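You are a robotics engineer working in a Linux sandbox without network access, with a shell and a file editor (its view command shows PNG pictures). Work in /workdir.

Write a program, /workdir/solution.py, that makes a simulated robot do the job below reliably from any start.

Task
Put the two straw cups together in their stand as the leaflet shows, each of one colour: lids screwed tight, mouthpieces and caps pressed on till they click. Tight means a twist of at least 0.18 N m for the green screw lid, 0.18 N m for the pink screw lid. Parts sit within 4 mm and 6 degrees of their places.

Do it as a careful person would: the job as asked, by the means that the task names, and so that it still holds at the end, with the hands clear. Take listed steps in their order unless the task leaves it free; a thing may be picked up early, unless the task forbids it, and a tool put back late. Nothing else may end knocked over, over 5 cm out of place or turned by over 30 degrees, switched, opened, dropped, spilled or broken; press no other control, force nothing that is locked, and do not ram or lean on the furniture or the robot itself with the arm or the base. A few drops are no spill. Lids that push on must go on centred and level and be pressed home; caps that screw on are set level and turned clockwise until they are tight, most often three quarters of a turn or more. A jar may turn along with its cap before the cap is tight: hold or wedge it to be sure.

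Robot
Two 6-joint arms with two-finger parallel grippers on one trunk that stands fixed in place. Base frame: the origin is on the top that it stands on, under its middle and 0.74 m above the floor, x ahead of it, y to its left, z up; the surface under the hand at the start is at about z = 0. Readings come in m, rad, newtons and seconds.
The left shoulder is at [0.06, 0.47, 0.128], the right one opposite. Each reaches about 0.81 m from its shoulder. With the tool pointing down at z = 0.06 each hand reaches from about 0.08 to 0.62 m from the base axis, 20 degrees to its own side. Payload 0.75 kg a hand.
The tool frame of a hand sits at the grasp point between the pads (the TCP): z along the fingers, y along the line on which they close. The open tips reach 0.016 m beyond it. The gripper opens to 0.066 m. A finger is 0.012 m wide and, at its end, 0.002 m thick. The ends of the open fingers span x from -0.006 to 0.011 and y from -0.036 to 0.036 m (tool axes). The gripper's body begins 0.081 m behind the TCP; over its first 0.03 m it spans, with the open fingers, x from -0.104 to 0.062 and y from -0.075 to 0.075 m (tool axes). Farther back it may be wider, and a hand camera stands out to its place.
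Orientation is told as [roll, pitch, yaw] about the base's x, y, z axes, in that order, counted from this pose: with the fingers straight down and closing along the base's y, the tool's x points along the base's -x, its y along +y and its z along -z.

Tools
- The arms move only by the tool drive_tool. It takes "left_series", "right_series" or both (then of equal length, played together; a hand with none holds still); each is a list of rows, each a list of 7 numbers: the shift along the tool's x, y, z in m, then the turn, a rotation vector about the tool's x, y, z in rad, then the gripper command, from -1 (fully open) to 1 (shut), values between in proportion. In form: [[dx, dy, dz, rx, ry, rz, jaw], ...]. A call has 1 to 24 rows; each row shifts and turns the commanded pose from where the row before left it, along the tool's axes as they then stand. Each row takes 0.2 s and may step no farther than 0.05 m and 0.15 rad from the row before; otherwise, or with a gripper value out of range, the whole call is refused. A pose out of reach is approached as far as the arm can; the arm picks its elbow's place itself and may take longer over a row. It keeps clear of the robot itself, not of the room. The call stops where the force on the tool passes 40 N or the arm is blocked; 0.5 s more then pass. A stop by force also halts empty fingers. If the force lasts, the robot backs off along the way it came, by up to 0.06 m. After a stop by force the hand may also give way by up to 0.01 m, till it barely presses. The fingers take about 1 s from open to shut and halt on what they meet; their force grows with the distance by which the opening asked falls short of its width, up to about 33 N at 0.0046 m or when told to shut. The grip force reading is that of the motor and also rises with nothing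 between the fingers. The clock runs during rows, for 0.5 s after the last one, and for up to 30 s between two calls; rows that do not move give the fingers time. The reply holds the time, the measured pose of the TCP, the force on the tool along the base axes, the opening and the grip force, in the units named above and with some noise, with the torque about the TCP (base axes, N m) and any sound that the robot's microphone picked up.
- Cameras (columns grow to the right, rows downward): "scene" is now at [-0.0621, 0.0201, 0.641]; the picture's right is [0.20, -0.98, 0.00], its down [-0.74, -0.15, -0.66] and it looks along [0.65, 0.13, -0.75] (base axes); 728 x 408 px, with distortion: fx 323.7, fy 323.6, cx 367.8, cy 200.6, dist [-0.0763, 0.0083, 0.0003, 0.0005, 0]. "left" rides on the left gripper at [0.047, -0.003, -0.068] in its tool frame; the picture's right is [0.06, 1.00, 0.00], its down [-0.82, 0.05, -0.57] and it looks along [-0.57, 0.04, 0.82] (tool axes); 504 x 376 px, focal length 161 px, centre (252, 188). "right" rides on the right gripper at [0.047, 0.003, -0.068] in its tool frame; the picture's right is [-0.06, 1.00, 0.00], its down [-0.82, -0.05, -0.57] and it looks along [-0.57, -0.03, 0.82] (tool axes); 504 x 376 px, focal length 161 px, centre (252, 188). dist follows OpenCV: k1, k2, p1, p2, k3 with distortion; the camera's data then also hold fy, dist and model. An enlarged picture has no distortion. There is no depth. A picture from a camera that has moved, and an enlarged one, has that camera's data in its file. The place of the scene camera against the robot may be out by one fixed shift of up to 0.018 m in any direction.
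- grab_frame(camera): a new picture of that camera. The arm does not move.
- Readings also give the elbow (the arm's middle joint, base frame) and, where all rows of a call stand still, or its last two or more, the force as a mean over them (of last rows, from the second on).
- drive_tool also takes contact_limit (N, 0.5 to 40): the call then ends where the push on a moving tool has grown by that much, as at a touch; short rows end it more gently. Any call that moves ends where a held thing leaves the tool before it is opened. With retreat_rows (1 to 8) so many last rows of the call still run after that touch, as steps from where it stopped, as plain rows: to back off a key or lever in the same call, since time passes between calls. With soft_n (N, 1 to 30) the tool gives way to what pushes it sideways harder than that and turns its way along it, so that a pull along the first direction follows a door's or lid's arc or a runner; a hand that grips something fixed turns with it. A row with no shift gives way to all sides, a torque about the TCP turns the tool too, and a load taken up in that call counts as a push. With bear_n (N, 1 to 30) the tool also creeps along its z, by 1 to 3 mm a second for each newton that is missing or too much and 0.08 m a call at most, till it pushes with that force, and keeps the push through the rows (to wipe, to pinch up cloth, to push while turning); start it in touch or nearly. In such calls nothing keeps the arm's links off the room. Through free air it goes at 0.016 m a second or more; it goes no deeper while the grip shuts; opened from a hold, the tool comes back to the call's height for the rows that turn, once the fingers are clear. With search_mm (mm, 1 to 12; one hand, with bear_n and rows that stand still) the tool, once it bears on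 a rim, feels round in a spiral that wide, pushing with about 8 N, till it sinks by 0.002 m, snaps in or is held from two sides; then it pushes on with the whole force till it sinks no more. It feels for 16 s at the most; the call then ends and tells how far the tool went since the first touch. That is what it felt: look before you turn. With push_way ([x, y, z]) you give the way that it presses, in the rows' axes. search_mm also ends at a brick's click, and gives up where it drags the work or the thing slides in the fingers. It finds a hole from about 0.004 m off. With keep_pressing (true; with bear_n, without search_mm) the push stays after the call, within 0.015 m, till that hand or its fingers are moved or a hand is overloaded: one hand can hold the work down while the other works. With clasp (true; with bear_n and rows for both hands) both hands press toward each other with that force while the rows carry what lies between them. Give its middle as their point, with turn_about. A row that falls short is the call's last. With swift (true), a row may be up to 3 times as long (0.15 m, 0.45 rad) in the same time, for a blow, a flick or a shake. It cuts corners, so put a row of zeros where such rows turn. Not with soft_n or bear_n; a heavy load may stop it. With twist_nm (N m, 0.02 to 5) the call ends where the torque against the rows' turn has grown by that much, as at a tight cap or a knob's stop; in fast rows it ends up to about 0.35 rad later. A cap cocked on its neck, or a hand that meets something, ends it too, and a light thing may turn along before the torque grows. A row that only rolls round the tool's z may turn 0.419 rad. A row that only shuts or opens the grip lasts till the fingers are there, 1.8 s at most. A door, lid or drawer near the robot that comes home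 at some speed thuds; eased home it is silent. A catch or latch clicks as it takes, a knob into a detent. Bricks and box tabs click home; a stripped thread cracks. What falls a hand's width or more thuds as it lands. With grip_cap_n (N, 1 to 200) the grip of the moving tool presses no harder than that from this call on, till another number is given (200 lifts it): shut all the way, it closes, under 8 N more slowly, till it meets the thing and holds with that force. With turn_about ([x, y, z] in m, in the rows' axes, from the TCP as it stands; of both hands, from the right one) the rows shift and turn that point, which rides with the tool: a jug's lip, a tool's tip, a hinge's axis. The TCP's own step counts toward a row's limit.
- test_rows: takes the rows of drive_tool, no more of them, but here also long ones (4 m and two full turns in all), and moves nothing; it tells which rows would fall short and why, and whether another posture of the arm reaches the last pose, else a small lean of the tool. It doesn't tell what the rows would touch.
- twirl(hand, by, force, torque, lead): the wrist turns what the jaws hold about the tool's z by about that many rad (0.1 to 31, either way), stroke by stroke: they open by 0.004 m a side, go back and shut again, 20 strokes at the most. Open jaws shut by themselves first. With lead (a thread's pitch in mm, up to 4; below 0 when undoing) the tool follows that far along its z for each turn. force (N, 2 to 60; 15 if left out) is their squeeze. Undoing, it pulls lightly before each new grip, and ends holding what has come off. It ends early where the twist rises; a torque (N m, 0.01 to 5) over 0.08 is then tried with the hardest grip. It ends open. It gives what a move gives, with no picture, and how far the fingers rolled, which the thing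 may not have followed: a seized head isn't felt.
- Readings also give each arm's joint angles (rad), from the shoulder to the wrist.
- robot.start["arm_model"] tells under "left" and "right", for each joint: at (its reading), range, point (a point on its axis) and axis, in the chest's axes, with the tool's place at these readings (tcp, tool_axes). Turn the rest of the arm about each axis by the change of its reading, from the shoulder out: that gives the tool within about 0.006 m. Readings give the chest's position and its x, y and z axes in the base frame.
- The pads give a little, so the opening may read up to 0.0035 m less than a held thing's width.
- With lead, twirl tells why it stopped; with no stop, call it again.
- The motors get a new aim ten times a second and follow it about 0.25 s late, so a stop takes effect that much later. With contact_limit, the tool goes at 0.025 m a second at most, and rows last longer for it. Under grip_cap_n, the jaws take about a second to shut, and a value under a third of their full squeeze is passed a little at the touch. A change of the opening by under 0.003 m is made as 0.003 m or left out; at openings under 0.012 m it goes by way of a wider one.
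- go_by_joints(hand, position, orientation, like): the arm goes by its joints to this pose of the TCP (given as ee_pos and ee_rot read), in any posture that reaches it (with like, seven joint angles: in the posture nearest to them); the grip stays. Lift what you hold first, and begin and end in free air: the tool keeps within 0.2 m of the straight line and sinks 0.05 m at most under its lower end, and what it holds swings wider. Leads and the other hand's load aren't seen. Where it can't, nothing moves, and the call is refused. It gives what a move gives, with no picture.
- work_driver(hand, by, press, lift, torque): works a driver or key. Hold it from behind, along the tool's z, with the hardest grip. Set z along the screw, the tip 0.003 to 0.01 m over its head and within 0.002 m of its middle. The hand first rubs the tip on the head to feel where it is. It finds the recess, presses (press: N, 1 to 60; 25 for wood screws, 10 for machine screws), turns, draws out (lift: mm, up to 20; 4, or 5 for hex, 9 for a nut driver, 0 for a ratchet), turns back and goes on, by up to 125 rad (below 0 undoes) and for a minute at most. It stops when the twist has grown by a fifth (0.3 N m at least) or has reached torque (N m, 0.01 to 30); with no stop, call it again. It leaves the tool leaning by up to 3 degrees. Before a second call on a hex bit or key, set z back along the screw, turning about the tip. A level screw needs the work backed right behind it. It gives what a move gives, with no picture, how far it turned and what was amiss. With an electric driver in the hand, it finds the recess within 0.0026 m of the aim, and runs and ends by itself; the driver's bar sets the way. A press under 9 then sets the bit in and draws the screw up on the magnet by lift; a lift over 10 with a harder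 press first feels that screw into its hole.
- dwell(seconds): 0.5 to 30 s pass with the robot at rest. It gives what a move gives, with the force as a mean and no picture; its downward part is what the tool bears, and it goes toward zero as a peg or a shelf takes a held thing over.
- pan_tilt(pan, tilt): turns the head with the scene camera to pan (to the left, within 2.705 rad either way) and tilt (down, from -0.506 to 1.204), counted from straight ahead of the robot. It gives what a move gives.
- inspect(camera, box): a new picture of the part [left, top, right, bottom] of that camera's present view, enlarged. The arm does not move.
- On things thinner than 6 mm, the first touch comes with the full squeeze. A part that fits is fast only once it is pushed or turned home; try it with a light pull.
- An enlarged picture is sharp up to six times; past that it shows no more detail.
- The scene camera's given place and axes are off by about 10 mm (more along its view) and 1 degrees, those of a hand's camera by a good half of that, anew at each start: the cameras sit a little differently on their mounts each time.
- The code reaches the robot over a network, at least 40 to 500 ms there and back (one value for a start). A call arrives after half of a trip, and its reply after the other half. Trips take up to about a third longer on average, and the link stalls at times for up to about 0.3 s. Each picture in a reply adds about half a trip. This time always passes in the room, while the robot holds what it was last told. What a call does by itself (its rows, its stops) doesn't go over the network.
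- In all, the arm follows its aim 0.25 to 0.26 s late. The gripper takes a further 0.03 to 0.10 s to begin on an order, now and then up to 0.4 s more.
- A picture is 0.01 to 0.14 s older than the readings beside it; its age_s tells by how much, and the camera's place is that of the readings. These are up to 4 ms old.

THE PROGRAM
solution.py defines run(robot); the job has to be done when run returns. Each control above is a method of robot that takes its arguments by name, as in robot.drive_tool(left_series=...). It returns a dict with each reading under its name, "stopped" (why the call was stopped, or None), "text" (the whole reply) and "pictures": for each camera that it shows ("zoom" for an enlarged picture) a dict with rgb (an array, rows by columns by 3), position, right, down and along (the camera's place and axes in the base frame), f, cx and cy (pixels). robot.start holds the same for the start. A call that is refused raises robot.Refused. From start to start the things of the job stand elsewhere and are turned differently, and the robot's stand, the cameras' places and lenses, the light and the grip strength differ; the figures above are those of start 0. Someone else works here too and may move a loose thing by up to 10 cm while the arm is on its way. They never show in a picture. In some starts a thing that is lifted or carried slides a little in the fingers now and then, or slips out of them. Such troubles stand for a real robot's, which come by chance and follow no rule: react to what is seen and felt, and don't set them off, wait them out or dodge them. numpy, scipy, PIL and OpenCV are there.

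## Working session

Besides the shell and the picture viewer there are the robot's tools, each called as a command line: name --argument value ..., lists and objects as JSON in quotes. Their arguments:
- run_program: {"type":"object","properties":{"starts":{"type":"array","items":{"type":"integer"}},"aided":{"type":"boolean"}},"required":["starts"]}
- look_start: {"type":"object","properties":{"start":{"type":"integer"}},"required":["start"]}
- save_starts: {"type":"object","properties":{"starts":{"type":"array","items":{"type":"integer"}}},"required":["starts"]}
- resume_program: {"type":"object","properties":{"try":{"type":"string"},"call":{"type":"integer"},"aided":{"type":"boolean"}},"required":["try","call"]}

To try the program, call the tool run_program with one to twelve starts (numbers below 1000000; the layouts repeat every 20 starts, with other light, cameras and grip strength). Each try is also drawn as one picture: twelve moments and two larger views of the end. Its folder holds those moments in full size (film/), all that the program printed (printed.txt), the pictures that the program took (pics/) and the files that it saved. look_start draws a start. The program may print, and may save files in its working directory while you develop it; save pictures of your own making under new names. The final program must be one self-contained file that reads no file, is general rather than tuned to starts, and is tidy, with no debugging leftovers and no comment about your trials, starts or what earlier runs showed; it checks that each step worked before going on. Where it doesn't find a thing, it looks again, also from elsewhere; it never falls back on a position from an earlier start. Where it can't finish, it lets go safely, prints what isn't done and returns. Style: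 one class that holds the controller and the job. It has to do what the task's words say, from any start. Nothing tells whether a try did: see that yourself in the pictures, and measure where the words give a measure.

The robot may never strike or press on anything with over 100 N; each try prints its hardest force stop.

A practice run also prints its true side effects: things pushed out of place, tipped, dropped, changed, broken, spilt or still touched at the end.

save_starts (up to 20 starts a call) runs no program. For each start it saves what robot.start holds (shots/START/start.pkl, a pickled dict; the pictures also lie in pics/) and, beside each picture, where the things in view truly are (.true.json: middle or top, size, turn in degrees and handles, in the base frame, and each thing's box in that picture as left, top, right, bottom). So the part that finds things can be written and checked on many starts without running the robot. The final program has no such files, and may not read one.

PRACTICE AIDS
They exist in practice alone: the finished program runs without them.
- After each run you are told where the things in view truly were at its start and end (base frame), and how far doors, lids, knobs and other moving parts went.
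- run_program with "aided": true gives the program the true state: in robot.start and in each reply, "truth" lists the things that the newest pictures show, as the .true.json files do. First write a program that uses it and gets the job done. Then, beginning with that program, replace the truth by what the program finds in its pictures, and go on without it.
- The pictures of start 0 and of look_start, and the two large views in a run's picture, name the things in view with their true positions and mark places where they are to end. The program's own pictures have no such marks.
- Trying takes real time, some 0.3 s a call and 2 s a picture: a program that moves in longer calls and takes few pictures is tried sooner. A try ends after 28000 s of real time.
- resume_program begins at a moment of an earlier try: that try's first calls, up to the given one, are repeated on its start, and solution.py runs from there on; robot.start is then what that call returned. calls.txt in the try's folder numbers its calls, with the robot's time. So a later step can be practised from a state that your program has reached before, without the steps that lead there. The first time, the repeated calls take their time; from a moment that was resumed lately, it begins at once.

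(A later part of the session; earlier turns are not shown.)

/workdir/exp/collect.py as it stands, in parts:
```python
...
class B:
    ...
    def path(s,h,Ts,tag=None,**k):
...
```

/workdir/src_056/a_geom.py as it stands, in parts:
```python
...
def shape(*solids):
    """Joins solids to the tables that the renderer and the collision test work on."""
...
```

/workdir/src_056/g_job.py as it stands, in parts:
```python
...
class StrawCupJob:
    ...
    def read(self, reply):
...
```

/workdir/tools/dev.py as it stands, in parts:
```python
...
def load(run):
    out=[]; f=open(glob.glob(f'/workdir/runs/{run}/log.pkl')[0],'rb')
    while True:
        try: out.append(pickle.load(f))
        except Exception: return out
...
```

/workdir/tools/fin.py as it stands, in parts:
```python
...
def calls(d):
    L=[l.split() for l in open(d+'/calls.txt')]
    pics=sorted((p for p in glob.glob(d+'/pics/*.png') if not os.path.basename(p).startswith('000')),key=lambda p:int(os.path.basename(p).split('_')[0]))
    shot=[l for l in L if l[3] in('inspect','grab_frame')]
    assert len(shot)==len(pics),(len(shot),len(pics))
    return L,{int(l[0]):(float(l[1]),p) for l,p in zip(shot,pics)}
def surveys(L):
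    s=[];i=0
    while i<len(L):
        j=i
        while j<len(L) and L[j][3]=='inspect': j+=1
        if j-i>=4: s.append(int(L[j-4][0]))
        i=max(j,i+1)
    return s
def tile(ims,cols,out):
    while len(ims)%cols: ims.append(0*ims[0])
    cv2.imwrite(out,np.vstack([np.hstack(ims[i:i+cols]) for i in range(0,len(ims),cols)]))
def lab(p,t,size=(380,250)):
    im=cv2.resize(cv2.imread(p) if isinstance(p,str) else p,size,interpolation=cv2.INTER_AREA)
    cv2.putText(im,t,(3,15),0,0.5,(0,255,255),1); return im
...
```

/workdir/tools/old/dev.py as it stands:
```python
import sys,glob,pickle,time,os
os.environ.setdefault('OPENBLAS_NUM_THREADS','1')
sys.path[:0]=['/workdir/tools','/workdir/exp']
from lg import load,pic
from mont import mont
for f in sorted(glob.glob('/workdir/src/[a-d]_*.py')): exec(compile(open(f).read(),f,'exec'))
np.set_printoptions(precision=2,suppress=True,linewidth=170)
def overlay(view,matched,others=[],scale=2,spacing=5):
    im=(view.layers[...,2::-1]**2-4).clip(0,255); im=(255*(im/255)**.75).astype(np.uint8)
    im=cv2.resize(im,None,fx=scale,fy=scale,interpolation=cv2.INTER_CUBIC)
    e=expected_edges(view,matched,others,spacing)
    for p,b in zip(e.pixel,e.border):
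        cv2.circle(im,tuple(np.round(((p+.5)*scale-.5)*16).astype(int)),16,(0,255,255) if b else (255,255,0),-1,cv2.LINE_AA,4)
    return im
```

View /tmp/a.jpg

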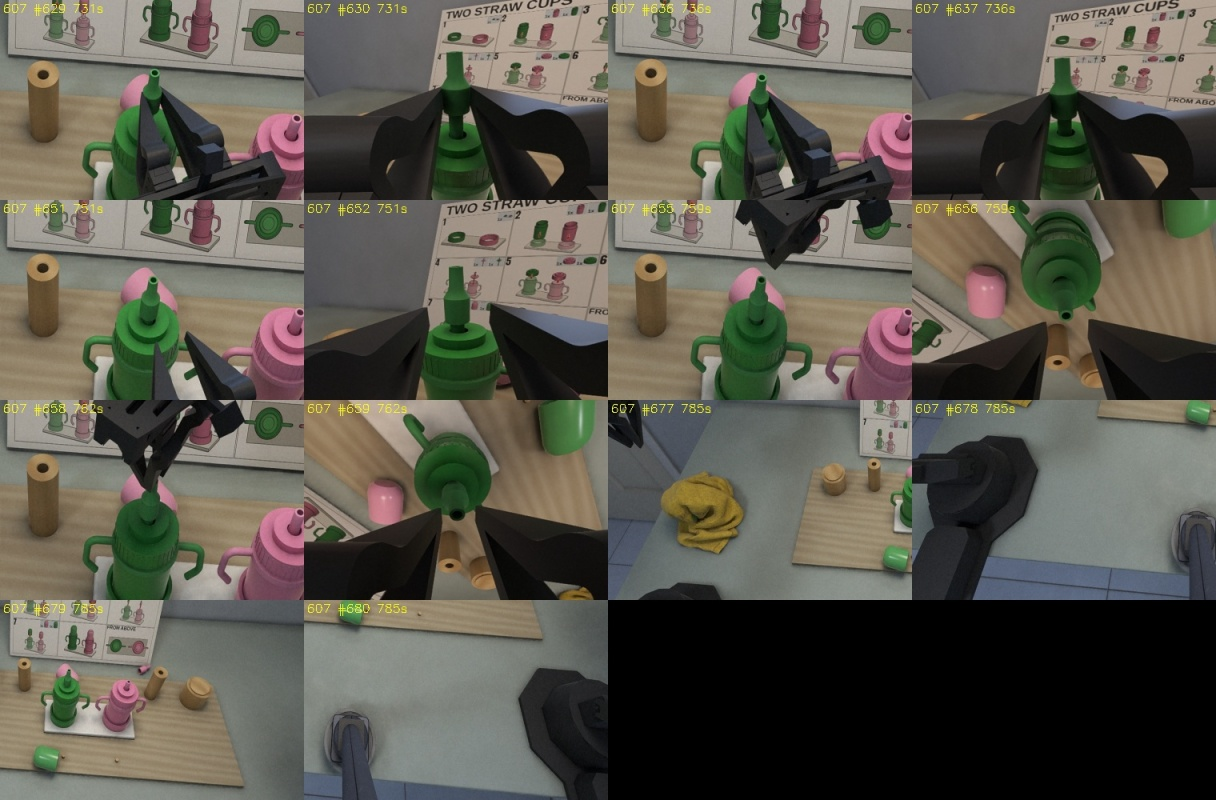

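```bash
cd /workdir/tools; cat >> fin.py <<'E'
    if m=='precap':
        ims=[]
        for d in sorted(glob.glob('/workdir/runs/'+sys.argv[2])):
            L,P=calls(d)
            s=[a for a in surveys(L) if all('scene' in json.load(open(P[a+k][1][:-4]+'.json')).get('camera','scene') for k in range(4)) and len({tuple(np.round(json.load(open(P[a+k][1][:-4]+'.json'))['position'],2)) for k in range(4)})==1]
            print(os.path.basename(d),s[-6:])
E
python3 fin.py precap '057_*'; cat ../runs/057_start607/pics/$(ls ../runs/057_start607/pics | grep json | tail -1); grep -n "def press_home" -A48 ../solution.py | head -120
```

```text
057_start600 [621, 653, 733, 819, 884, 961]
057_start601 [471, 587, 663, 742, 805, 880]
057_start602 [489, 602, 686, 766, 833, 903]
057_start603 [481, 607, 682, 755, 829, 896]
057_start604 [601, 686, 758, 824, 847, 924]
057_start605 [474, 588, 673, 747, 815, 889]
057_start606 [586, 673, 699, 775, 847, 922]
057_start607 [576, 588, 677, 749, 816, 888]
057_start608 [725, 763, 814, 896, 970, 1071]
057_start609 [456, 575, 650, 722, 795, 882]
{"position": [-0.0725, 0.0044, 0.627], "right": [0.051, -0.9987, 0.0], "down": [-0.8397, -0.0429, -0.5413], "along": [0.5406, 0.0276, -0.8408], "f": 1627.8, "cx": -154.8, "cy": 323.9, "age_s": 0.111}1893:    def press_home(self, part):
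1894-        arm, lean = self.come_over(part, 0)
1895-        self.bear_on(arm, part, lean, 0)
1896-        self.press(arm, 33, self.over(arm, part, lean, 0))
1897-        self.relax(arm)
1898-        self.set_gap(arm, 0.024)
1899-        self.back_off(arm)
1900-        travel = JOINTS[part.kind].travel
1901-        if not self.clicked and self.look_at_seat(arm, part, 3).above > -0.7 * travel:
1902-            raise RuntimeError(f"the {part.name} hasn't clicked")
1903-        part.pose = nudged(self.seat_of(part), -EZ * travel)
1904-
1905-    def finish(self, cap):
1906-        """Turns the finished cup back by its cap if the pressing has left its handles askew."""
1907-        if abs(self.look_at_handles(cap.colour)) > 2.5 * DEG:
1908-            arm, lean = self.come_over(cap, 0)
1909-            self.set_gap(arm, 0.06)
1910-            target = self.over(arm, cap, lean, 0) @ pose(p=EZ * 0.028)
1911-            self.slide(arm, target, 0.3)
1912-            self.settle(arm, target)
1913-            self.set_gap(arm, 0, grip_cap_n=JOINTS[CAP].squeeze)
1914-            self.straighten(arm, cap.colour)
1915-            self.set_gap(arm, 0.06)
1916-            self.back_off(arm)
1917-            self.look_at_seat(arm, cap, 2)
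1918-
1919-    # ------------------------------------------------------------------------ the steps
1920-
1921-    def prepare(self):
1922-        for arm in self.arms:
1923-            self.park(arm)
1924-        self.take_stock(self.find_workplace(), self.parts)
1925-        for arm in self.arms:
1926-            self.learn_arm(arm)
1927-        self.furnish()
1928-
1929-    def take_up_riders(self, cup):
1930-        """Accounts for the parts on a cup that was set up anew; the uppermost has its step done again."""
1931-        cup.shape, cup.upset, riders = SHAPES[CUP], False, self.restack(cup)
1932-        for part in riders:
1933-            part.done = part.kind == RING or part is not riders[-1]
1934-            part.carrier = cup if part.done else None
1935-        if riders and self.find_handles(cup.colour) is None:
1936-            for part in riders:
1937-                part.pose, part.carrier, part.seated, part.done = None, None, False, False
1938-
1939-    def advance(self, part):
1940-        """One go at a part: finds it, puts it on and makes it fast."""
1941-        holder = next((arm for arm in self.arms if arm.load), None)
```

```bash
cd /workdir/tools; ls ../shots | tr '\n' ' '; ls ../shots/7 ../shots/7/pics; python3 - <<'E'
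import json,glob
t=json.load(open(glob.glob('/workdir/shots/7/pics/*scene.true.json')[0]))
print(type(t)); 
for x in (t if isinstance(t,list) else t.items()): print(str(x)[:200])
E
```

```text
0 1 10 11 12 13 14 15 16 17 18 19 2 3 4 5 6 7 8 9 L0.pkl L1.pkl L2.pkl L3.pkl L4.pkl L5.pkl L6.pkl L7.pkl L8.pkl L9.pkl ../shots/7:
pics
start.pkl

../shots/7/pics:
000_left.json
000_left.png
000_left.true.json
000_right.json
000_right.png
000_right.true.json
000_scene.json
000_scene.png
000_scene.true.json
<class 'dict'>
('time_s', 0.0)
('things', [{'name': 'green cup', 'centre': [0.461, 0.121, 0.055], 'size': [0.06, 0.06, 0.092], 'yaw': -112.0, 'tilt': 0, 'foot_top_z': [0.009, 0.101], 'box': [345, 151, 370, 191]}, {'name': 'green ha
```

```bash
cd /workdir; cmp solution.py final_v3.py && echo same; cd tools; python3 - <<'E'
import json,glob
t=json.load(open('/workdir/shots/7/pics/000_scene.true.json'))
for x in t['things']: print(x['name'],x.get('centre'),x.get('top'))
E
tail -12 fin.py
```

```text
same
green cup [0.461, 0.121, 0.055] None
green handle ring [0.403, 0.243, 0.033] None
green valve straw [0.186, 0.091, 0.057] None
pink cup [0.227, -0.291, 0.055] None
pink handle ring [0.438, -0.385, 0.039] None
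pink valve straw [0.464, -0.207, 0.025] None
green screw lid [0.28, 0.113, 0.023] None
green mouthpiece [0.452, -0.144, 0.017] None
green dust cap [0.246, 0.007, 0.031] None
pink screw lid [0.275, -0.39, 0.023] None
pink mouthpiece [0.53, -0.273, 0.008] None
pink dust cap [0.477, -0.066, 0.031] None
white cup stand [0.36, -0.1, 0.024] None
straw cup board [0.36, -0.1, 0.044] None
straw cup leaflet [0.642, -0.082, 0.133] None
    if m=='span':
        ims=[]
        for spec in sys.argv[3:]:
            run,a,b=spec.split(':'); L,P=calls('/workdir/runs/'+run)
            ims+=[lab(p,f'{run[-3:]} #{n} {t:.0f}s') for n,(t,p) in P.items() if int(a)<=n<=int(b)]
        tile(ims,4,sys.argv[2])
    if m=='precap':
        ims=[]
        for d in sorted(glob.glob('/workdir/runs/'+sys.argv[2])):
            L,P=calls(d)
            s=[a for a in surveys(L) if all('scene' in json.load(open(P[a+k][1][:-4]+'.json')).get('camera','scene') for k in range(4)) and len({tuple(np.round(json.load(open(P[a+k][1][:-4]+'.json'))['position'],2)) for k in range(4)})==1]
            print(os.path.basename(d),s[-6:])
```

```bash
cd /workdir/tools; python3 - <<'E'
s=open('fin.py').read()
s=s.replace("            print(os.path.basename(d),s[-6:])\n","""            a=[x for x,y in zip(s,s[1:]) if y-x>=58][-2]
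            start=int(d.split('start')[-1])
            T=json.load(open(f'/workdir/shots/{start%20}/pics/000_scene.true.json'))['things']
            c=np.array(next(x['centre'] for x in T if x['name'] in('white cup stand','straw cup board')));c[2]=0.11
            for dy in (0.068,-0.068):
                best=None
                for k in range(4):
                    p=P[a+k][1];j=json.load(open(p[:-4]+'.json'));im=cv2.imread(p)
                    v=c+[0,dy,0]-np.array(j['position']);z=v@j['along']
                    u,w=j['cx']+j['f']*(v@j['right'])/z,j['cy']+j['f']*(v@j['down'])/z
                    room=min(u,w,im.shape[1]-u,im.shape[0]-w)
                    if best is None or room>best[0]: best=(room,im,u,w,j['f']/z*0.065)
                _,im,u,w,r=best
                crop=cv2.resize(cv2.getRectSubPix(im,(int(2*r),int(2*r)),(float(u),float(w))),(240,240),interpolation=cv2.INTER_CUBIC)
                ims.append(lab(crop,f'{start} #{a}',(240,240)))
        tile(ims,6,sys.argv[3])
""")
open('fin.py','w').write(s)
E
python3 fin.py precap '057_*' /tmp/a.jpg
```

```text
Traceback (most recent call last):
  File "/workdir/tools/fin.py", line 43, in <module>
    c=np.array(next(x['centre'] for x in T if x['name'] in('white cup stand','straw cup board')));c[2]=0.11
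               ~~~~^^^^^^^^^^^^^^^^^^^^^^^^^^^^^^^^^^^^^^^^^^^^^^^^^^^^^^^^^^^^^^^^^^^^^^^^^^^^^
StopIteration
```

View /tmp/a.jpg

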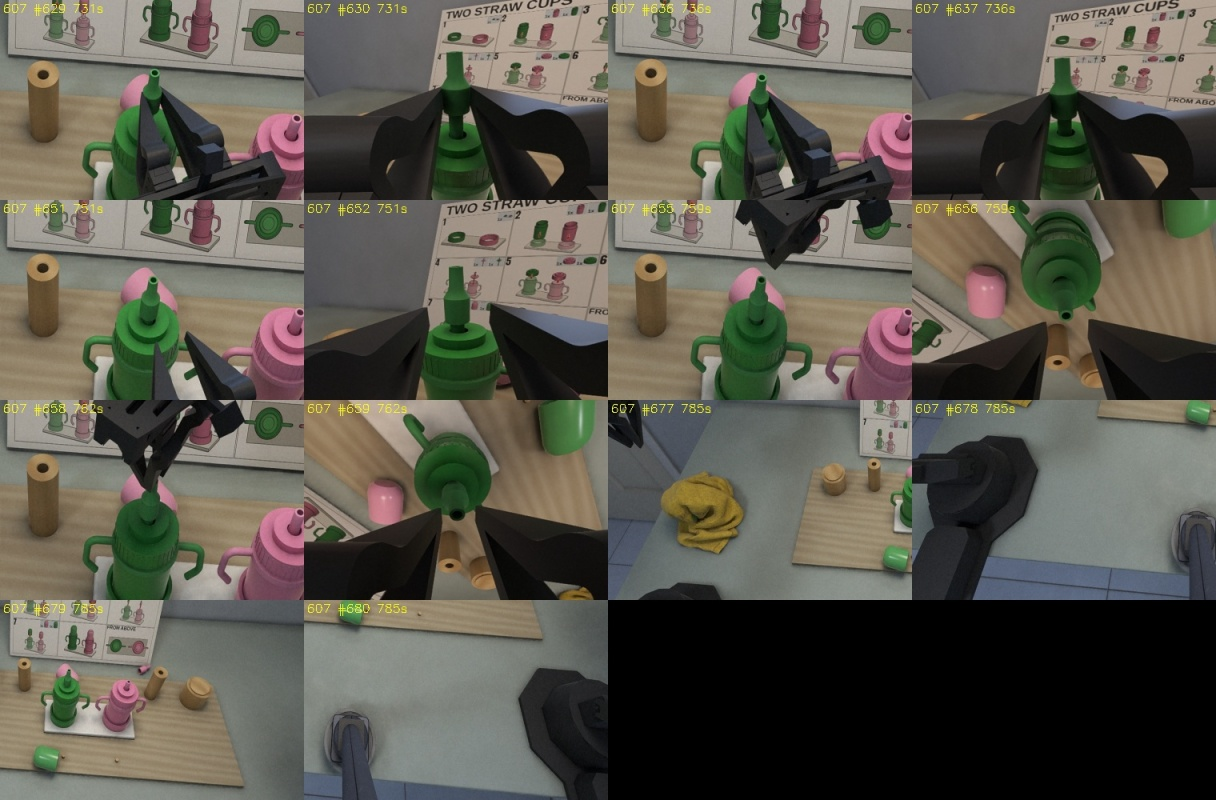

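```bash
cd /workdir/tools; python3 - <<'E'
import json
for s in range(20):
    T=[x for c in('scene','left','right') for x in json.load(open(f'/workdir/shots/{s}/pics/000_{c}.true.json'))['things']]
    print(s,sorted({(x['name'],tuple(x['centre'][:2])) for x in T if 'stand' in x['name'] or 'board' in x['name']}))
s=open('fin.py').read()
s=s.replace("T=json.load(open(f'/workdir/shots/{start%20}/pics/000_scene.true.json'))['things']","T=[x for cam in('scene','left','right') for x in json.load(open(f'/workdir/shots/{start%20}/pics/000_{cam}.true.json'))['things']]")
s=s.replace("if x['name'] in('white cup stand','straw cup board')","if 'cup stand' in x['name'] or 'cup board' in x['name']")
open('fin.py','w').write(s)
E
rm -f /tmp/b.jpg; python3 fin.py precap '057_*' /tmp/b.jpg; ls -la /tmp/b.jpg
```

```text
0 []
1 [('straw cup board', (0.31, 0.05)), ('white cup stand', (0.31, 0.05))]
2 [('straw cup board', (0.31, 0.05)), ('white cup stand', (0.31, 0.05))]
3 [('straw cup board', (0.36, 0.1)), ('white cup stand', (0.36, 0.1))]
4 [('straw cup board', (0.36, 0.0)), ('white cup stand', (0.36, 0.0))]
5 [('straw cup board', (0.36, 0.1)), ('white cup stand', (0.36, 0.1))]
6 [('straw cup board', (0.36, 0.1)), ('white cup stand', (0.36, 0.1))]
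7 [('straw cup board', (0.36, -0.1)), ('white cup stand', (0.36, -0.1))]
8 [('straw cup board', (0.31, 0.05)), ('white cup stand', (0.31, 0.05))]
9 [('straw cup board', (0.36, 0.0)), ('white cup stand', (0.36, 0.0))]
10 [('straw cup board', (0.36, -0.05)), ('white cup stand', (0.36, -0.05))]
11 [('straw cup board', (0.36, 0.0)), ('white cup stand', (0.36, 0.0))]
12 [('straw cup board', (0.36, 0.05)), ('white cup stand', (0.36, 0.05))]
13 [('straw cup board', (0.31, -0.05)), ('white cup stand', (0.31, -0.05))]
14 [('straw cup board', (0.36, 0.0)), ('white cup stand', (0.36, 0.0))]
15 [('straw cup board', (0.31, 0.05)), ('white cup stand', (0.31, 0.05))]
16 [('straw cup board', (0.31, 0.05)), ('white cup stand', (0.31, 0.05))]
17 [('straw cup board', (0.31, 0.05)), ('white cup stand', (0.31, 0.05))]
18 [('straw cup board', (0.36, 0.05)), ('white cup stand', (0.36, 0.05))]
19 [('straw cup board', (0.31, 0.05)), ('white cup stand', (0.31, 0.05))]Traceback (most recent call last):
  File "/workdir/tools/fin.py", line 43, in <module>
    c=np.array(next(x['centre'] for x in T if 'cup stand' in x['name'] or 'cup board' in x['name']));c[2]=0.11
               ~~~~^^^^^^^^^^^^^^^^^^^^^^^^^^^^^^^^^^^^^^^^^^^^^^^^^^^^^^^^^^^^^^^^^^^^^^^^^^^^^^^^
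StopIteration
ls: cannot access '/tmp/b.jpg': No such file or directory
```

```bash
cd /workdir/tools; cat end.py | head -30; python3 end.py '055_start500'
```

```text
from dev import *
"""end.py RUNGLOB: verdict from the logged truth (aided) and the troubles noted"""
Z={CUP:65,RING:74,STRAW:88,LID:111,MOUTHPIECE:146,CAP:145}
import re
for d in sorted(glob.glob('/workdir/runs/'+sys.argv[1]),key=lambda s:int(s.split('start')[1])):
    run=os.path.basename(d); last={}; t=0
    f=open(d+'/log.pkl','rb')
    while True:
        try: n,k,r=pickle.load(f)
        except Exception: break
        t=r.get('time',t)
        for x in r.get('truth',[]): last[x['name']]=x
    bad=[]
    if last:
        s=last['white cup stand']; a=(s['yaw']+90)*DEG; ys=[]
        for c,sg in zip(COLOURS,(1,-1)):
            p=np.array(s['centre'][:2])/MM+68*sg*np.array([-np.sin(a),np.cos(a)])*np.sign(np.cos(a))
            for kd in KINDS:
                x=last[f'{c} {kd}']; e=np.array(x['centre'])/MM-np.r_[p,Z[kd]]
                if norm(e[:2])>3 or abs(e[2])>1.01 or x['tilt']>3: bad.append(f"{c[0]}.{kd.split()[-1][:5]}{e.round().astype(int)}t{x['tilt']}")
            ys.append((last[f'{c} {RING}']['yaw']-s['yaw']+90)%180-90)
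        print(run,'t',t,'yaw',ys,'OK' if not bad else 'BAD '+' '.join(bad))
    else: print(run,'t',t)
    for l in open(d+'/notes.txt'):
        if re.search('TROUBLE|CRASH|DROP|UNSCREW|thud|crack|STOPOVER|put down',l): print('    ',re.sub(' +',' ',l.strip())[:110])
055_start500 t 1378.8 yaw [-1.0, 0.0] OK
     [583 o138] plan pink dust cap right 6.01 1.40 1.85 0.71 tilt 20.44 70.00 (STOPOVER [0.1 0.12 0. ] 0.00) 44.40 
     [593 o142] put down pink dust cap [105.62 111.31 45.32]
```

```bash
cd /workdir/tools; python3 - <<'E'
import pickle
f=open('/workdir/runs/055_start500/log.pkl','rb')
c=None
while c is None:
    n,k,r=pickle.load(f)
    for x in r.get('truth',[]):
        if x['name']=='white cup stand': c=x['centre']
print(c)
s=open('fin.py').read()
s=s.replace("next(x['centre'] for x in T if 'cup stand' in x['name'] or 'cup board' in x['name'])",f"next((x['centre'] for x in T if 'cup stand' in x['name']),{list(c)})")
open('fin.py','w').write(s)
E
rm -f /tmp/b.jpg; python3 fin.py precap '057_*' /tmp/b.jpg; ls -la /tmp/b.jpg
```

```text
[0.31, 0.05, 0.024]
-rw-r--r-- 1 agent agent 288721 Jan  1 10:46 /tmp/b.jpg
```

View /tmp/b.jpg

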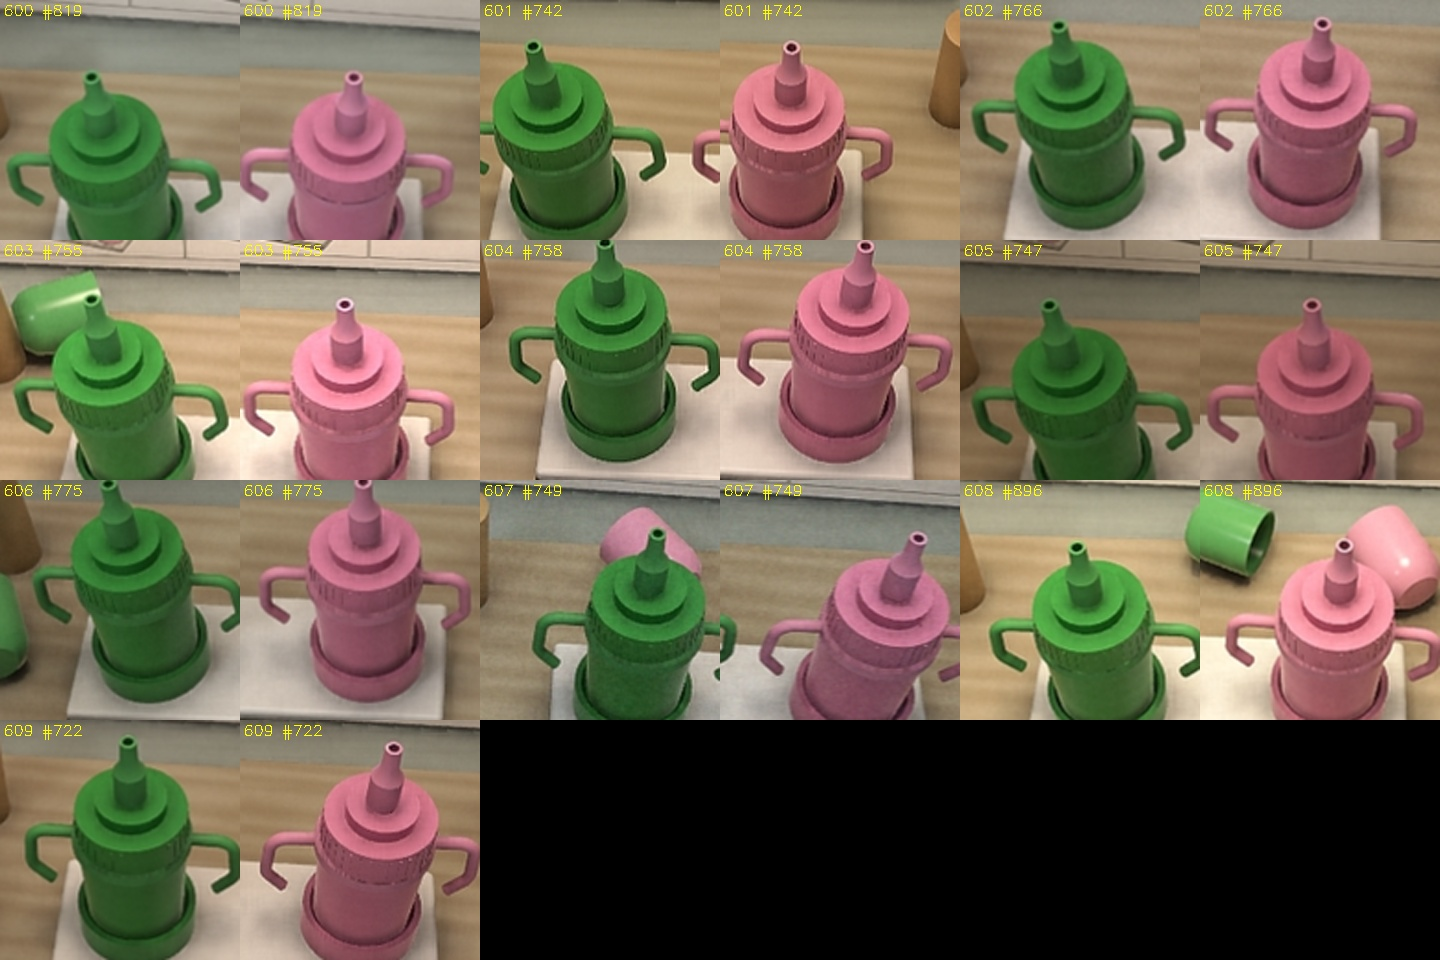

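```bash
cd /workdir; cd tools; python3 fin.py span /tmp/c.jpg 057_start608:674:724 057_start608:729:762; sed -n 670,818p ../runs/057_start608/calls.txt | awk '{printf "%s:%s ",$1,substr($4,1,1)}'; python3 - <<'E'
from fin import *
L,P=calls('/workdir/runs/057_start608')
ims=[lab(p,f'#{n} {t:.0f}s',(250,166)) for n,(t,p) in P.items() if 674<=n<=813 and not(725<=n<=728 or 763<=n<=766)]
print(len(ims)); tile(ims,6,'/tmp/c.jpg')
E
```

```text
670:i 671:i 672:i 673:i 674:d 675:i 676:g 677:d 678:d 679:d 680:d 681:d 682:d 683:i 684:i 685:d 686:d 687:i 688:i 689:d 690:i 691:i 692:d 693:d 694:d 695:d 696:d 697:d 698:d 699:d 700:d 701:i 702:i 703:d 704:d 705:d 706:d 707:d 708:d 709:d 710:d 711:i 712:i 713:d 714:d 715:d 716:d 717:d 718:d 719:d 720:d 721:i 722:i 723:d 724:d 725:i 726:i 727:i 728:i 729:d 730:i 731:g 732:d 733:d 734:i 735:g 736:d 737:d 738:d 739:d 740:d 741:d 742:d 743:d 744:d 745:d 746:d 747:i 748:i 749:d 750:d 751:d 752:d 753:d 754:d 755:d 756:d 757:d 758:d 759:d 760:d 761:d 762:d 763:i 764:i 765:i 766:i 767:d 768:d 769:i 770:g 771:d 772:d 773:d 774:d 775:d 776:i 777:i 778:d 779:d 780:i 781:i 782:d 783:i 784:i 785:d 786:d 787:d 788:d 789:d 790:d 791:i 792:i 793:d 794:d 795:d 796:d 797:d 798:d 799:d 800:d 801:d 802:i 803:i 804:d 805:d 806:d 807:d 808:d 809:d 810:d 811:i 812:i 813:d 814:i 815:i 816:i 817:i 818:d 34
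```

View /tmp/c.jpg

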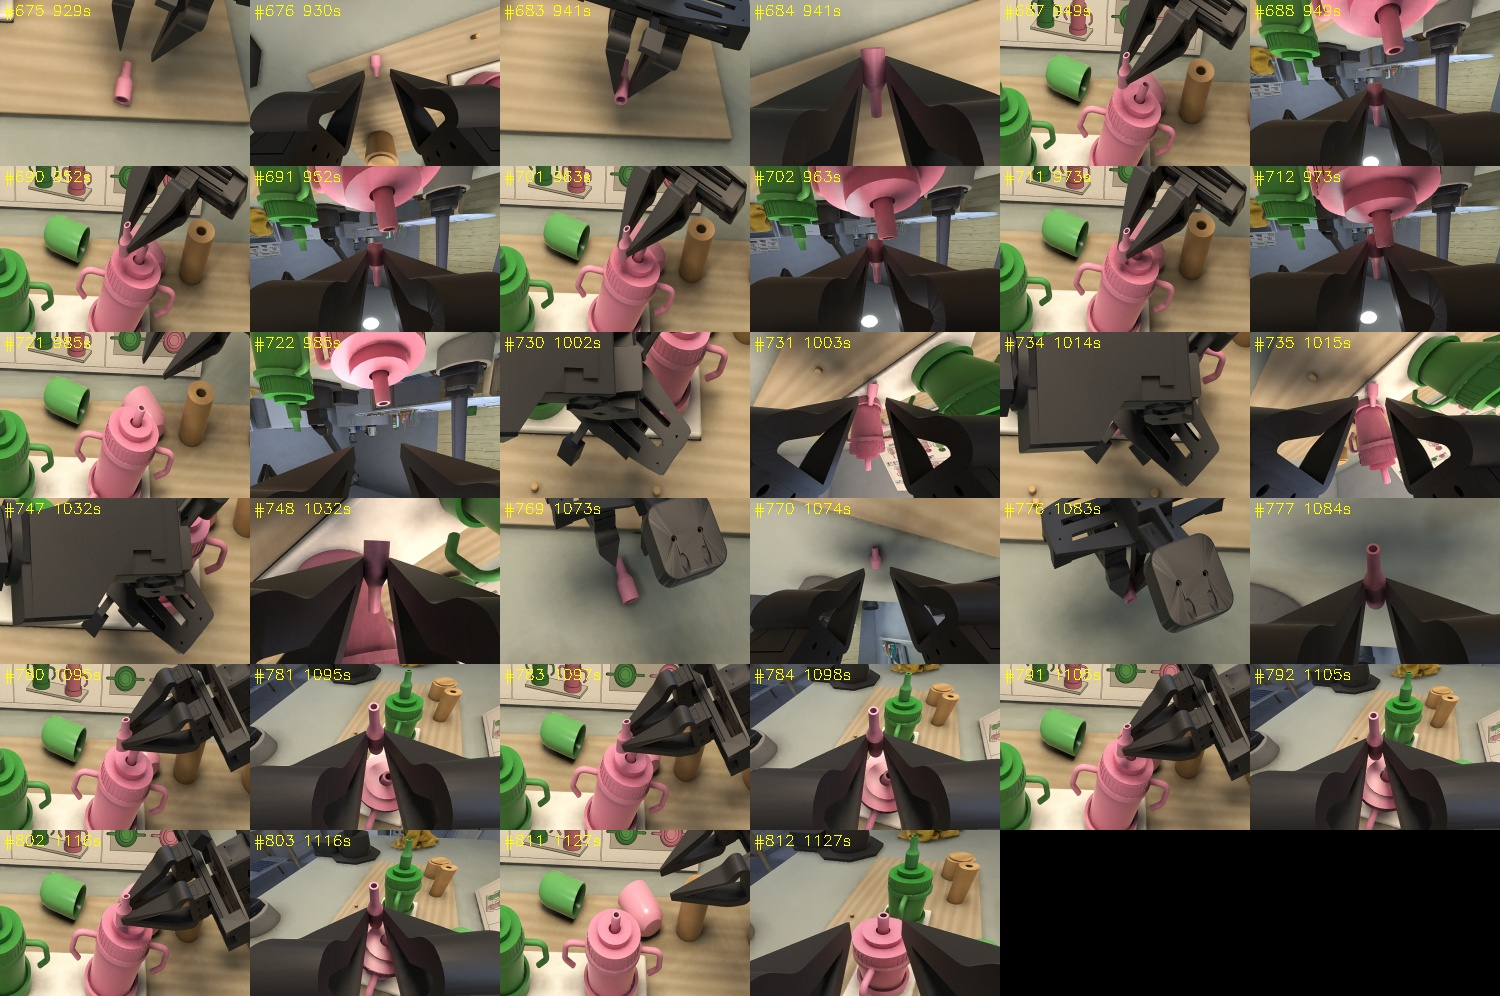

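```bash
cd /workdir; grep -n "    def \|^def \|^class " solution.py | awk -F'[:(]' '{gsub(/ +def |def /,"",$2); printf "%s:%s ",$1,$2}'
```

```text
25:rot 29:rotvec 38:about 44:pose 50:apply 54:apply_each 58:nudged 63:difference 68:norm 72:unit 76:swing 84:tilt_of 90:lathe 95:rod 102:block 113:box 117:shape 153:thing 157:without 161:squashed 169:middle_of 173:clearance 202:handle_ring 233:joint 273:fixtures_on 275:fixed 289:camera_pose 294:colour_maps 304:view_of 313:eye_of 317:project 324:rays 329:on_level 335:hit_cones 356:hit_block 365:cast 389:spread 396:contour 403:creases 440:expected_edges 471:sample 477:seen_edges 500:edge_rates 516:nearest 520:stiffness 525:pinched 533:lying 540:fit 588:borne_out 594:best_shift 617:mosaic 633:find_stand 659:find_leaflet 671:silhouette 684:window 690:covered 699:evidence 709:resting_poses 720:alike_poses 726:spun_like 732:placed 736:set_down 746:guesses 783:near_in 792:judge 805:locate 829:behind 834:conflict 870:links 880:joints_for 893:lead_for_push 898:joint_room 904:jaw_for 908:finger_things 913:arm_things 920:hand_balls 934:room_around 953:use_model 960:calibrate 962:misses 980:through 986:swing_of_load 994:free_path 998:keeping 1000:test 1008:raised 1027:viewing_postures 1067:grips_for 1069:touch 1088:approaches 1124:kept_on_failure 1131:class StrawCupJob 1137:__init__ 1158:located 1161:other 1164:obstacles 1170:named 1173:mate_of 1176:seat_of 1184:off_seat 1192:is_on_seat 1198:suppose_seated 1203:restack 1211:lift_for 1217:read 1235:play 1260:lose 1269:drive 1287:slide 1296:creep 1300:strain 1304:settle 1314:set_gap 1318:let_go 1323:back_off 1331:go_to 1334:travel 1343:park 1350:enlarged 1353:overview 1364:hand_view 1367:close_view 1378:other_poses 1385:measure 1390:fit_all 1411:look_at_seat 1428:find_workplace 1451:furnish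 1459:robot_in 1463:scenery 1466:still_there 1481:find 1488:take_stock 1496:sighting 1508:learn_arm 1521:loose_parts 1524:survey 1542:check_standing 1556:search 1574:ways 1581:ways_to_seat 1585:stopovers 1598:plan 1620:choose_errand 1631:fetch 1640:look_at_loose 1654:aim 1668:reach_for 1676:pick 1689:look_at_load 1697:deliver 1714:put_down 1723:put_back 1729:hold_above_seat 1732:lower 1745:insert 1768:over 1776:come_over 1789:bear_on 1798:press 1806:relax 1816:roll 1821:find_handles 1834:look_at_handles 1841:tighten 1856:straighten 1864:screw_on 1893:press_home 1905:finish 1921:prepare 1929:take_up_riders 1939:advance 1965:last_look 1972:recover 1991:next_part 1996:assemble 2008:run 2024:run 
```

```bash
cd /workdir; sed -n 440,615p solution.py
```

```text
def expected_edges(view, matched, others, spacing):
    """The points on the matched things where the picture should show an edge."""
    rows = np.vstack([np.c_[c, np.full(len(c), i)]
                      for i, c in enumerate(contour(item, view, spacing) for item in matched)])
    pixel, depth = project(view, rows[:, :3])
    inside = (depth > 0.02) & np.all((pixel > 4) & (pixel < view.size - 5), 1)
    rows, pixel = rows[inside], pixel[inside]
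    everything, eye = matched + others, eye_of(view)[:3, 3]
    sight = rows[:, :3] + rows[:, 6:9] * 0.05 * MM - eye
    visible = cast(everything, eye, unit(sight))[0] > norm(sight) - 1.5 * MM
    rows, pixel = rows[visible], pixel[visible]
    across = unit(project(view, rows[:, :3] + rows[:, 3:6] * 1e-4)[0] - pixel)[:, ::-1] * (1, -1)
    outward = project(view, rows[:, :3] + rows[:, 6:9] * 1e-4)[0] - pixel
    across *= np.where(np.sum(across * outward, 1) < 0, -1, 1)[:, None]
    beside = pixel + across * np.array([-2.2, -0.4, 0.4, 2.5])[:, None, None]
    _, index, normal = cast(everything, eye, rays(view, beside.reshape(-1, 2)))
    index, normal = index.reshape(4, -1), normal.reshape(4, -1, 3)
    palette = list(COLOURS) + ["wood", "white", "black", None]
    codes = np.array([palette.index(t.colour) for t in everything] + [len(palette)])
    owner = rows[:, 10].astype(int)
    own = codes[index] == codes[owner]
    clear = np.all(codes[index] != palette.index(None), 0)
    border = own[0] & own[1] & ~own[2] & ~own[3] & (rows[:, 9] > 0)
    alike = np.sum(normal[:-1] * normal[1:], -1) > 0.8
    shading = own.all(0) & alike[0] & alike[2] & ~alike[1]
    keep = clear & (border | shading)
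    hue = np.where(border & (codes[owner] < len(COLOURS)), codes[owner], -1)
    return Record(point=rows[keep, :3], pixel=pixel[keep], across=across[keep], owner=owner[keep],
                  hue=hue[keep], border=border[keep])


def sample(layers, pixels):
    pixels = pixels.astype(np.float32)
    return cv2.remap(layers, pixels[..., 0], pixels[..., 1], cv2.INTER_LINEAR,
                     borderMode=cv2.BORDER_REPLICATE)


def seen_edges(view, edges, reach):
    """Up to three offsets across each expected edge at which the picture has one (inf for none)."""
    if not len(edges.pixel):
        return np.zeros((0, 3))
    steps = np.arange(-reach - 3, reach + 4)
    line = edges.pixel[:, None] + edges.across[:, None] * steps[:, None]
    along = edges.across[:, None, ::-1] * (1.5, -1.5)
    strip = sum(sample(view.layers, line + k * along) for k in (-1, 0, 1)) / 3
    coloured = edges.hue[:, None] >= 0
    change = strip[:, 3:-1, :3] - strip[:, 1:-3, :3]
    slope = np.hypot(norm(change), 3 * coloured * (change @ (0.85, -1.37, 0.52)))
    tint = strip[np.arange(len(strip)), :, 3 + np.maximum(edges.hue, 0)]
    drop = (tint[:, :-4] - tint[:, 4:])[:, 1:-1]
    before, here, after = slope[:, :-2], slope[:, 1:-1], slope[:, 2:]
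    tinted = (drop > 0.2) | (drop > -0.1) & (here > 1) & (tint[:, :reach + 2].max(1, keepdims=True) > 0.3)
    peak = (here >= before) & (here > after) & np.where(coloured, tinted, here > 0.3)
    strength = np.where(peak, np.where(coloured, (drop + 0.15) * here, here), 0)
    offset = steps[3:-3] + (before - after) / (2 * (before - 2 * here + after) - 1e-9)
    best = np.argsort(-strength, 1)[:, :3]
    strength = np.take_along_axis(strength, best, 1)
    return np.where(strength > 0.3 * strength[:, :1], np.take_along_axis(offset, best, 1), np.inf)


def edge_rates(view, edges, matched, bodies):
    """How far each edge moves across itself, in pixels, as the bodies shift, turn and are squashed."""
    eye = eye_of(view)
    local = apply(inverse(eye), edges.point)
    slant = -np.sum(edges.across * local[:, :2], 1) / local[:, 2]
    push = np.c_[edges.across, slant] @ eye[:3, :3].T * (view.f / local[:, 2:])
    columns = [np.zeros((len(push), 0))]
    for body in bodies:
        rides = np.array([item is body or item.carrier is body for item in matched], float)
        sign = rides[edges.owner] - (view.body is body)
        hand = (getattr(body, "carrier", None) or body).pose
        pinch = (hand[:3, 3] - edges.point) @ hand[:3, 1] * (push @ hand[:3, 1])
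        columns.append(np.c_[push, np.cross(edges.point - body.pose[:3, 3], push), pinch] * sign[:, None])
    return np.hstack(columns), norm(push)


def nearest(offsets, expected):
    return offsets[np.arange(len(offsets)), np.abs(offsets - expected[:, None]).argmin(1)]


def stiffness(shift, turn, squash=1e-8):
    """Information matrix for a pose known to so many mm and degrees along the base axes."""
    return np.diag(1 / np.r_[np.broadcast_to(shift, 3) * MM, np.broadcast_to(turn, 3) * DEG, squash] ** 2)


def pinched(item):
    """Information matrix for a held part, which can slide and pivot between the pads."""
    hand, change = item.carrier.pose, np.eye(7)
    change[:3, :3] = change[3:6, 3:6] = hand[:3, :3].T
    change[:3, 3:6] = hand[:3, :3].T @ np.cross(np.eye(3), item.pose[:3, 3] - apply(hand, PAD))
    return change.T @ stiffness((1, 0.4, 1), (0.8, 2, 0.8), JOINTS[item.kind].give) @ change


def lying(item, play=1.5):
    """Information matrix for a part at rest, whose height and tilt have little play unless it is upset."""
    change, play = np.eye(7), play * (5 if item.upset else 1)
    change[:3, 3:6] = np.cross(np.eye(3), item.pose[:3, 3] - middle_of(item))
    return change.T @ stiffness((2, 2, 0.15 * play), (1.2 * play, 1.2 * play, 4)) @ change


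def fit(sights, free, reaches=(10, 5, 3), spacing=7):
    """Moves the free bodies till the matched things' edges lie on those of the pictures.

    sights lists (view, matched things, other things); free lists (body, prior information).
    Each matched thing gets a match record that tells how much of its outline and its inner edges
    was found. Returns the covariance of the free poses.
    """
    bodies, size = [body for body, _ in free], 7 * len(free)
    prior, total = block_diag(*(information for _, information in free)), np.zeros(size)
    things = list({id(t): t for _, matched, others in sights for t in matched + others}.values())
    for reach in reaches:
        parts = []
        for view, matched, others in sights:
            edges = expected_edges(view, matched, others, spacing)
            rates, scale = edge_rates(view, edges, matched, bodies)
            crowd = np.maximum(np.bincount(edges.owner, minlength=1)[edges.owner] / 40, 1)
            parts.append((rates, seen_edges(view, edges, reach), np.hypot(0.4, scale * 0.1 * MM),
                          np.where(edges.hue >= 0, 1, 0.5) / crowd, edges.border,
                          np.array([id(t) for t in matched])[edges.owner]))
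        rates, offsets, noise, trust, border, owner = (np.concatenate(p) for p in zip(*parts))
        step = np.zeros(size)
        for width in np.geomspace(reach / 2, max(reach / 6, 1), 6):
            target = np.clip(nearest(offsets, rates @ step), -1e3, 1e3)
            miss = (target - rates @ step) / np.maximum(width, 2 * noise)
            weighted = rates.T * (trust / (1 + miss ** 2) ** 2 / np.maximum(noise, width / 3) ** 2)
            information = prior + weighted @ rates
            step = np.linalg.solve(information, weighted @ target - prior @ total)
        total += step
        moves = {}
        for (body, stiff), change in zip(free, step.reshape(-1, 7)):
            moves[id(body)] = nudged(body.pose, change[:3], change[3:6]) @ inverse(body.pose)
            body.pose = moves[id(body)] @ body.pose
            if stiff[6, 6] < 1e12:
                body.squash = np.clip(body.squash + change[6], 0, 0.4)
        for item in things:
            if id(item.carrier) in moves:
                item.pose = moves[id(item.carrier)] @ item.pose
    found = np.abs(nearest(offsets, rates @ step) - rates @ step) < 3.2 * noise
    for item in (t for _, matched, _ in sights for t in matched):
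        outer, inner = (owner == id(item)) & border, (owner == id(item)) & ~border
        item.match = Record(outline=found[outer].sum() / max(outer.sum(), 1), outer=outer.sum(),
                            detail=found[inner].sum() / max(inner.sum(), 1), inner=inner.sum(),
                            share=found[outer | inner].sum() / max((outer | inner).sum(), 1),
                            count=found[outer | inner].sum(), total=(outer | inner).sum(),
                            worth=np.sum(found[outer] - 0.6) + 0.6 * np.sum(found[inner] - 0.5))
    return inverse(information)


def borne_out(item, outline, detail):
    """Whether about these shares of a fitted thing's outline and inner edges were found."""
    match = item.match
    return (match.outline - outline) * match.outer > -3 and (match.detail - detail) * match.inner > -6


def best_shift(view, matched, others, reach):
    """The shift in pixels that best lays the things' coloured outlines on the picture's."""
    edges = expected_edges(view, matched, others, 6)
    keep = np.flatnonzero(edges.hue >= 0)
    keep = keep[::1 + len(keep) // 300]
    if not len(keep):
        return np.zeros(2)
    steps = np.linspace(-reach, reach, 31)
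    shifts = np.stack(np.meshgrid(steps, steps), -1).reshape(-1, 2)
    score = -0.08 * len(keep) * norm(shifts / reach) ** 2
    for hue in np.unique(edges.hue[keep]):
        k = keep[edges.hue[keep] == hue]
        tint = cv2.GaussianBlur(view.layers[..., 3 + hue], (0, 0), reach / 18)
        for side in (1, -1):
            spots = edges.pixel[k] - side * edges.across[k] * reach / 14
            score += side * sample(tint, spots[:, None] + shifts).sum(0)
    return shifts[score.argmax()]




# ---------------------------------------------------------------------------- finding things
```

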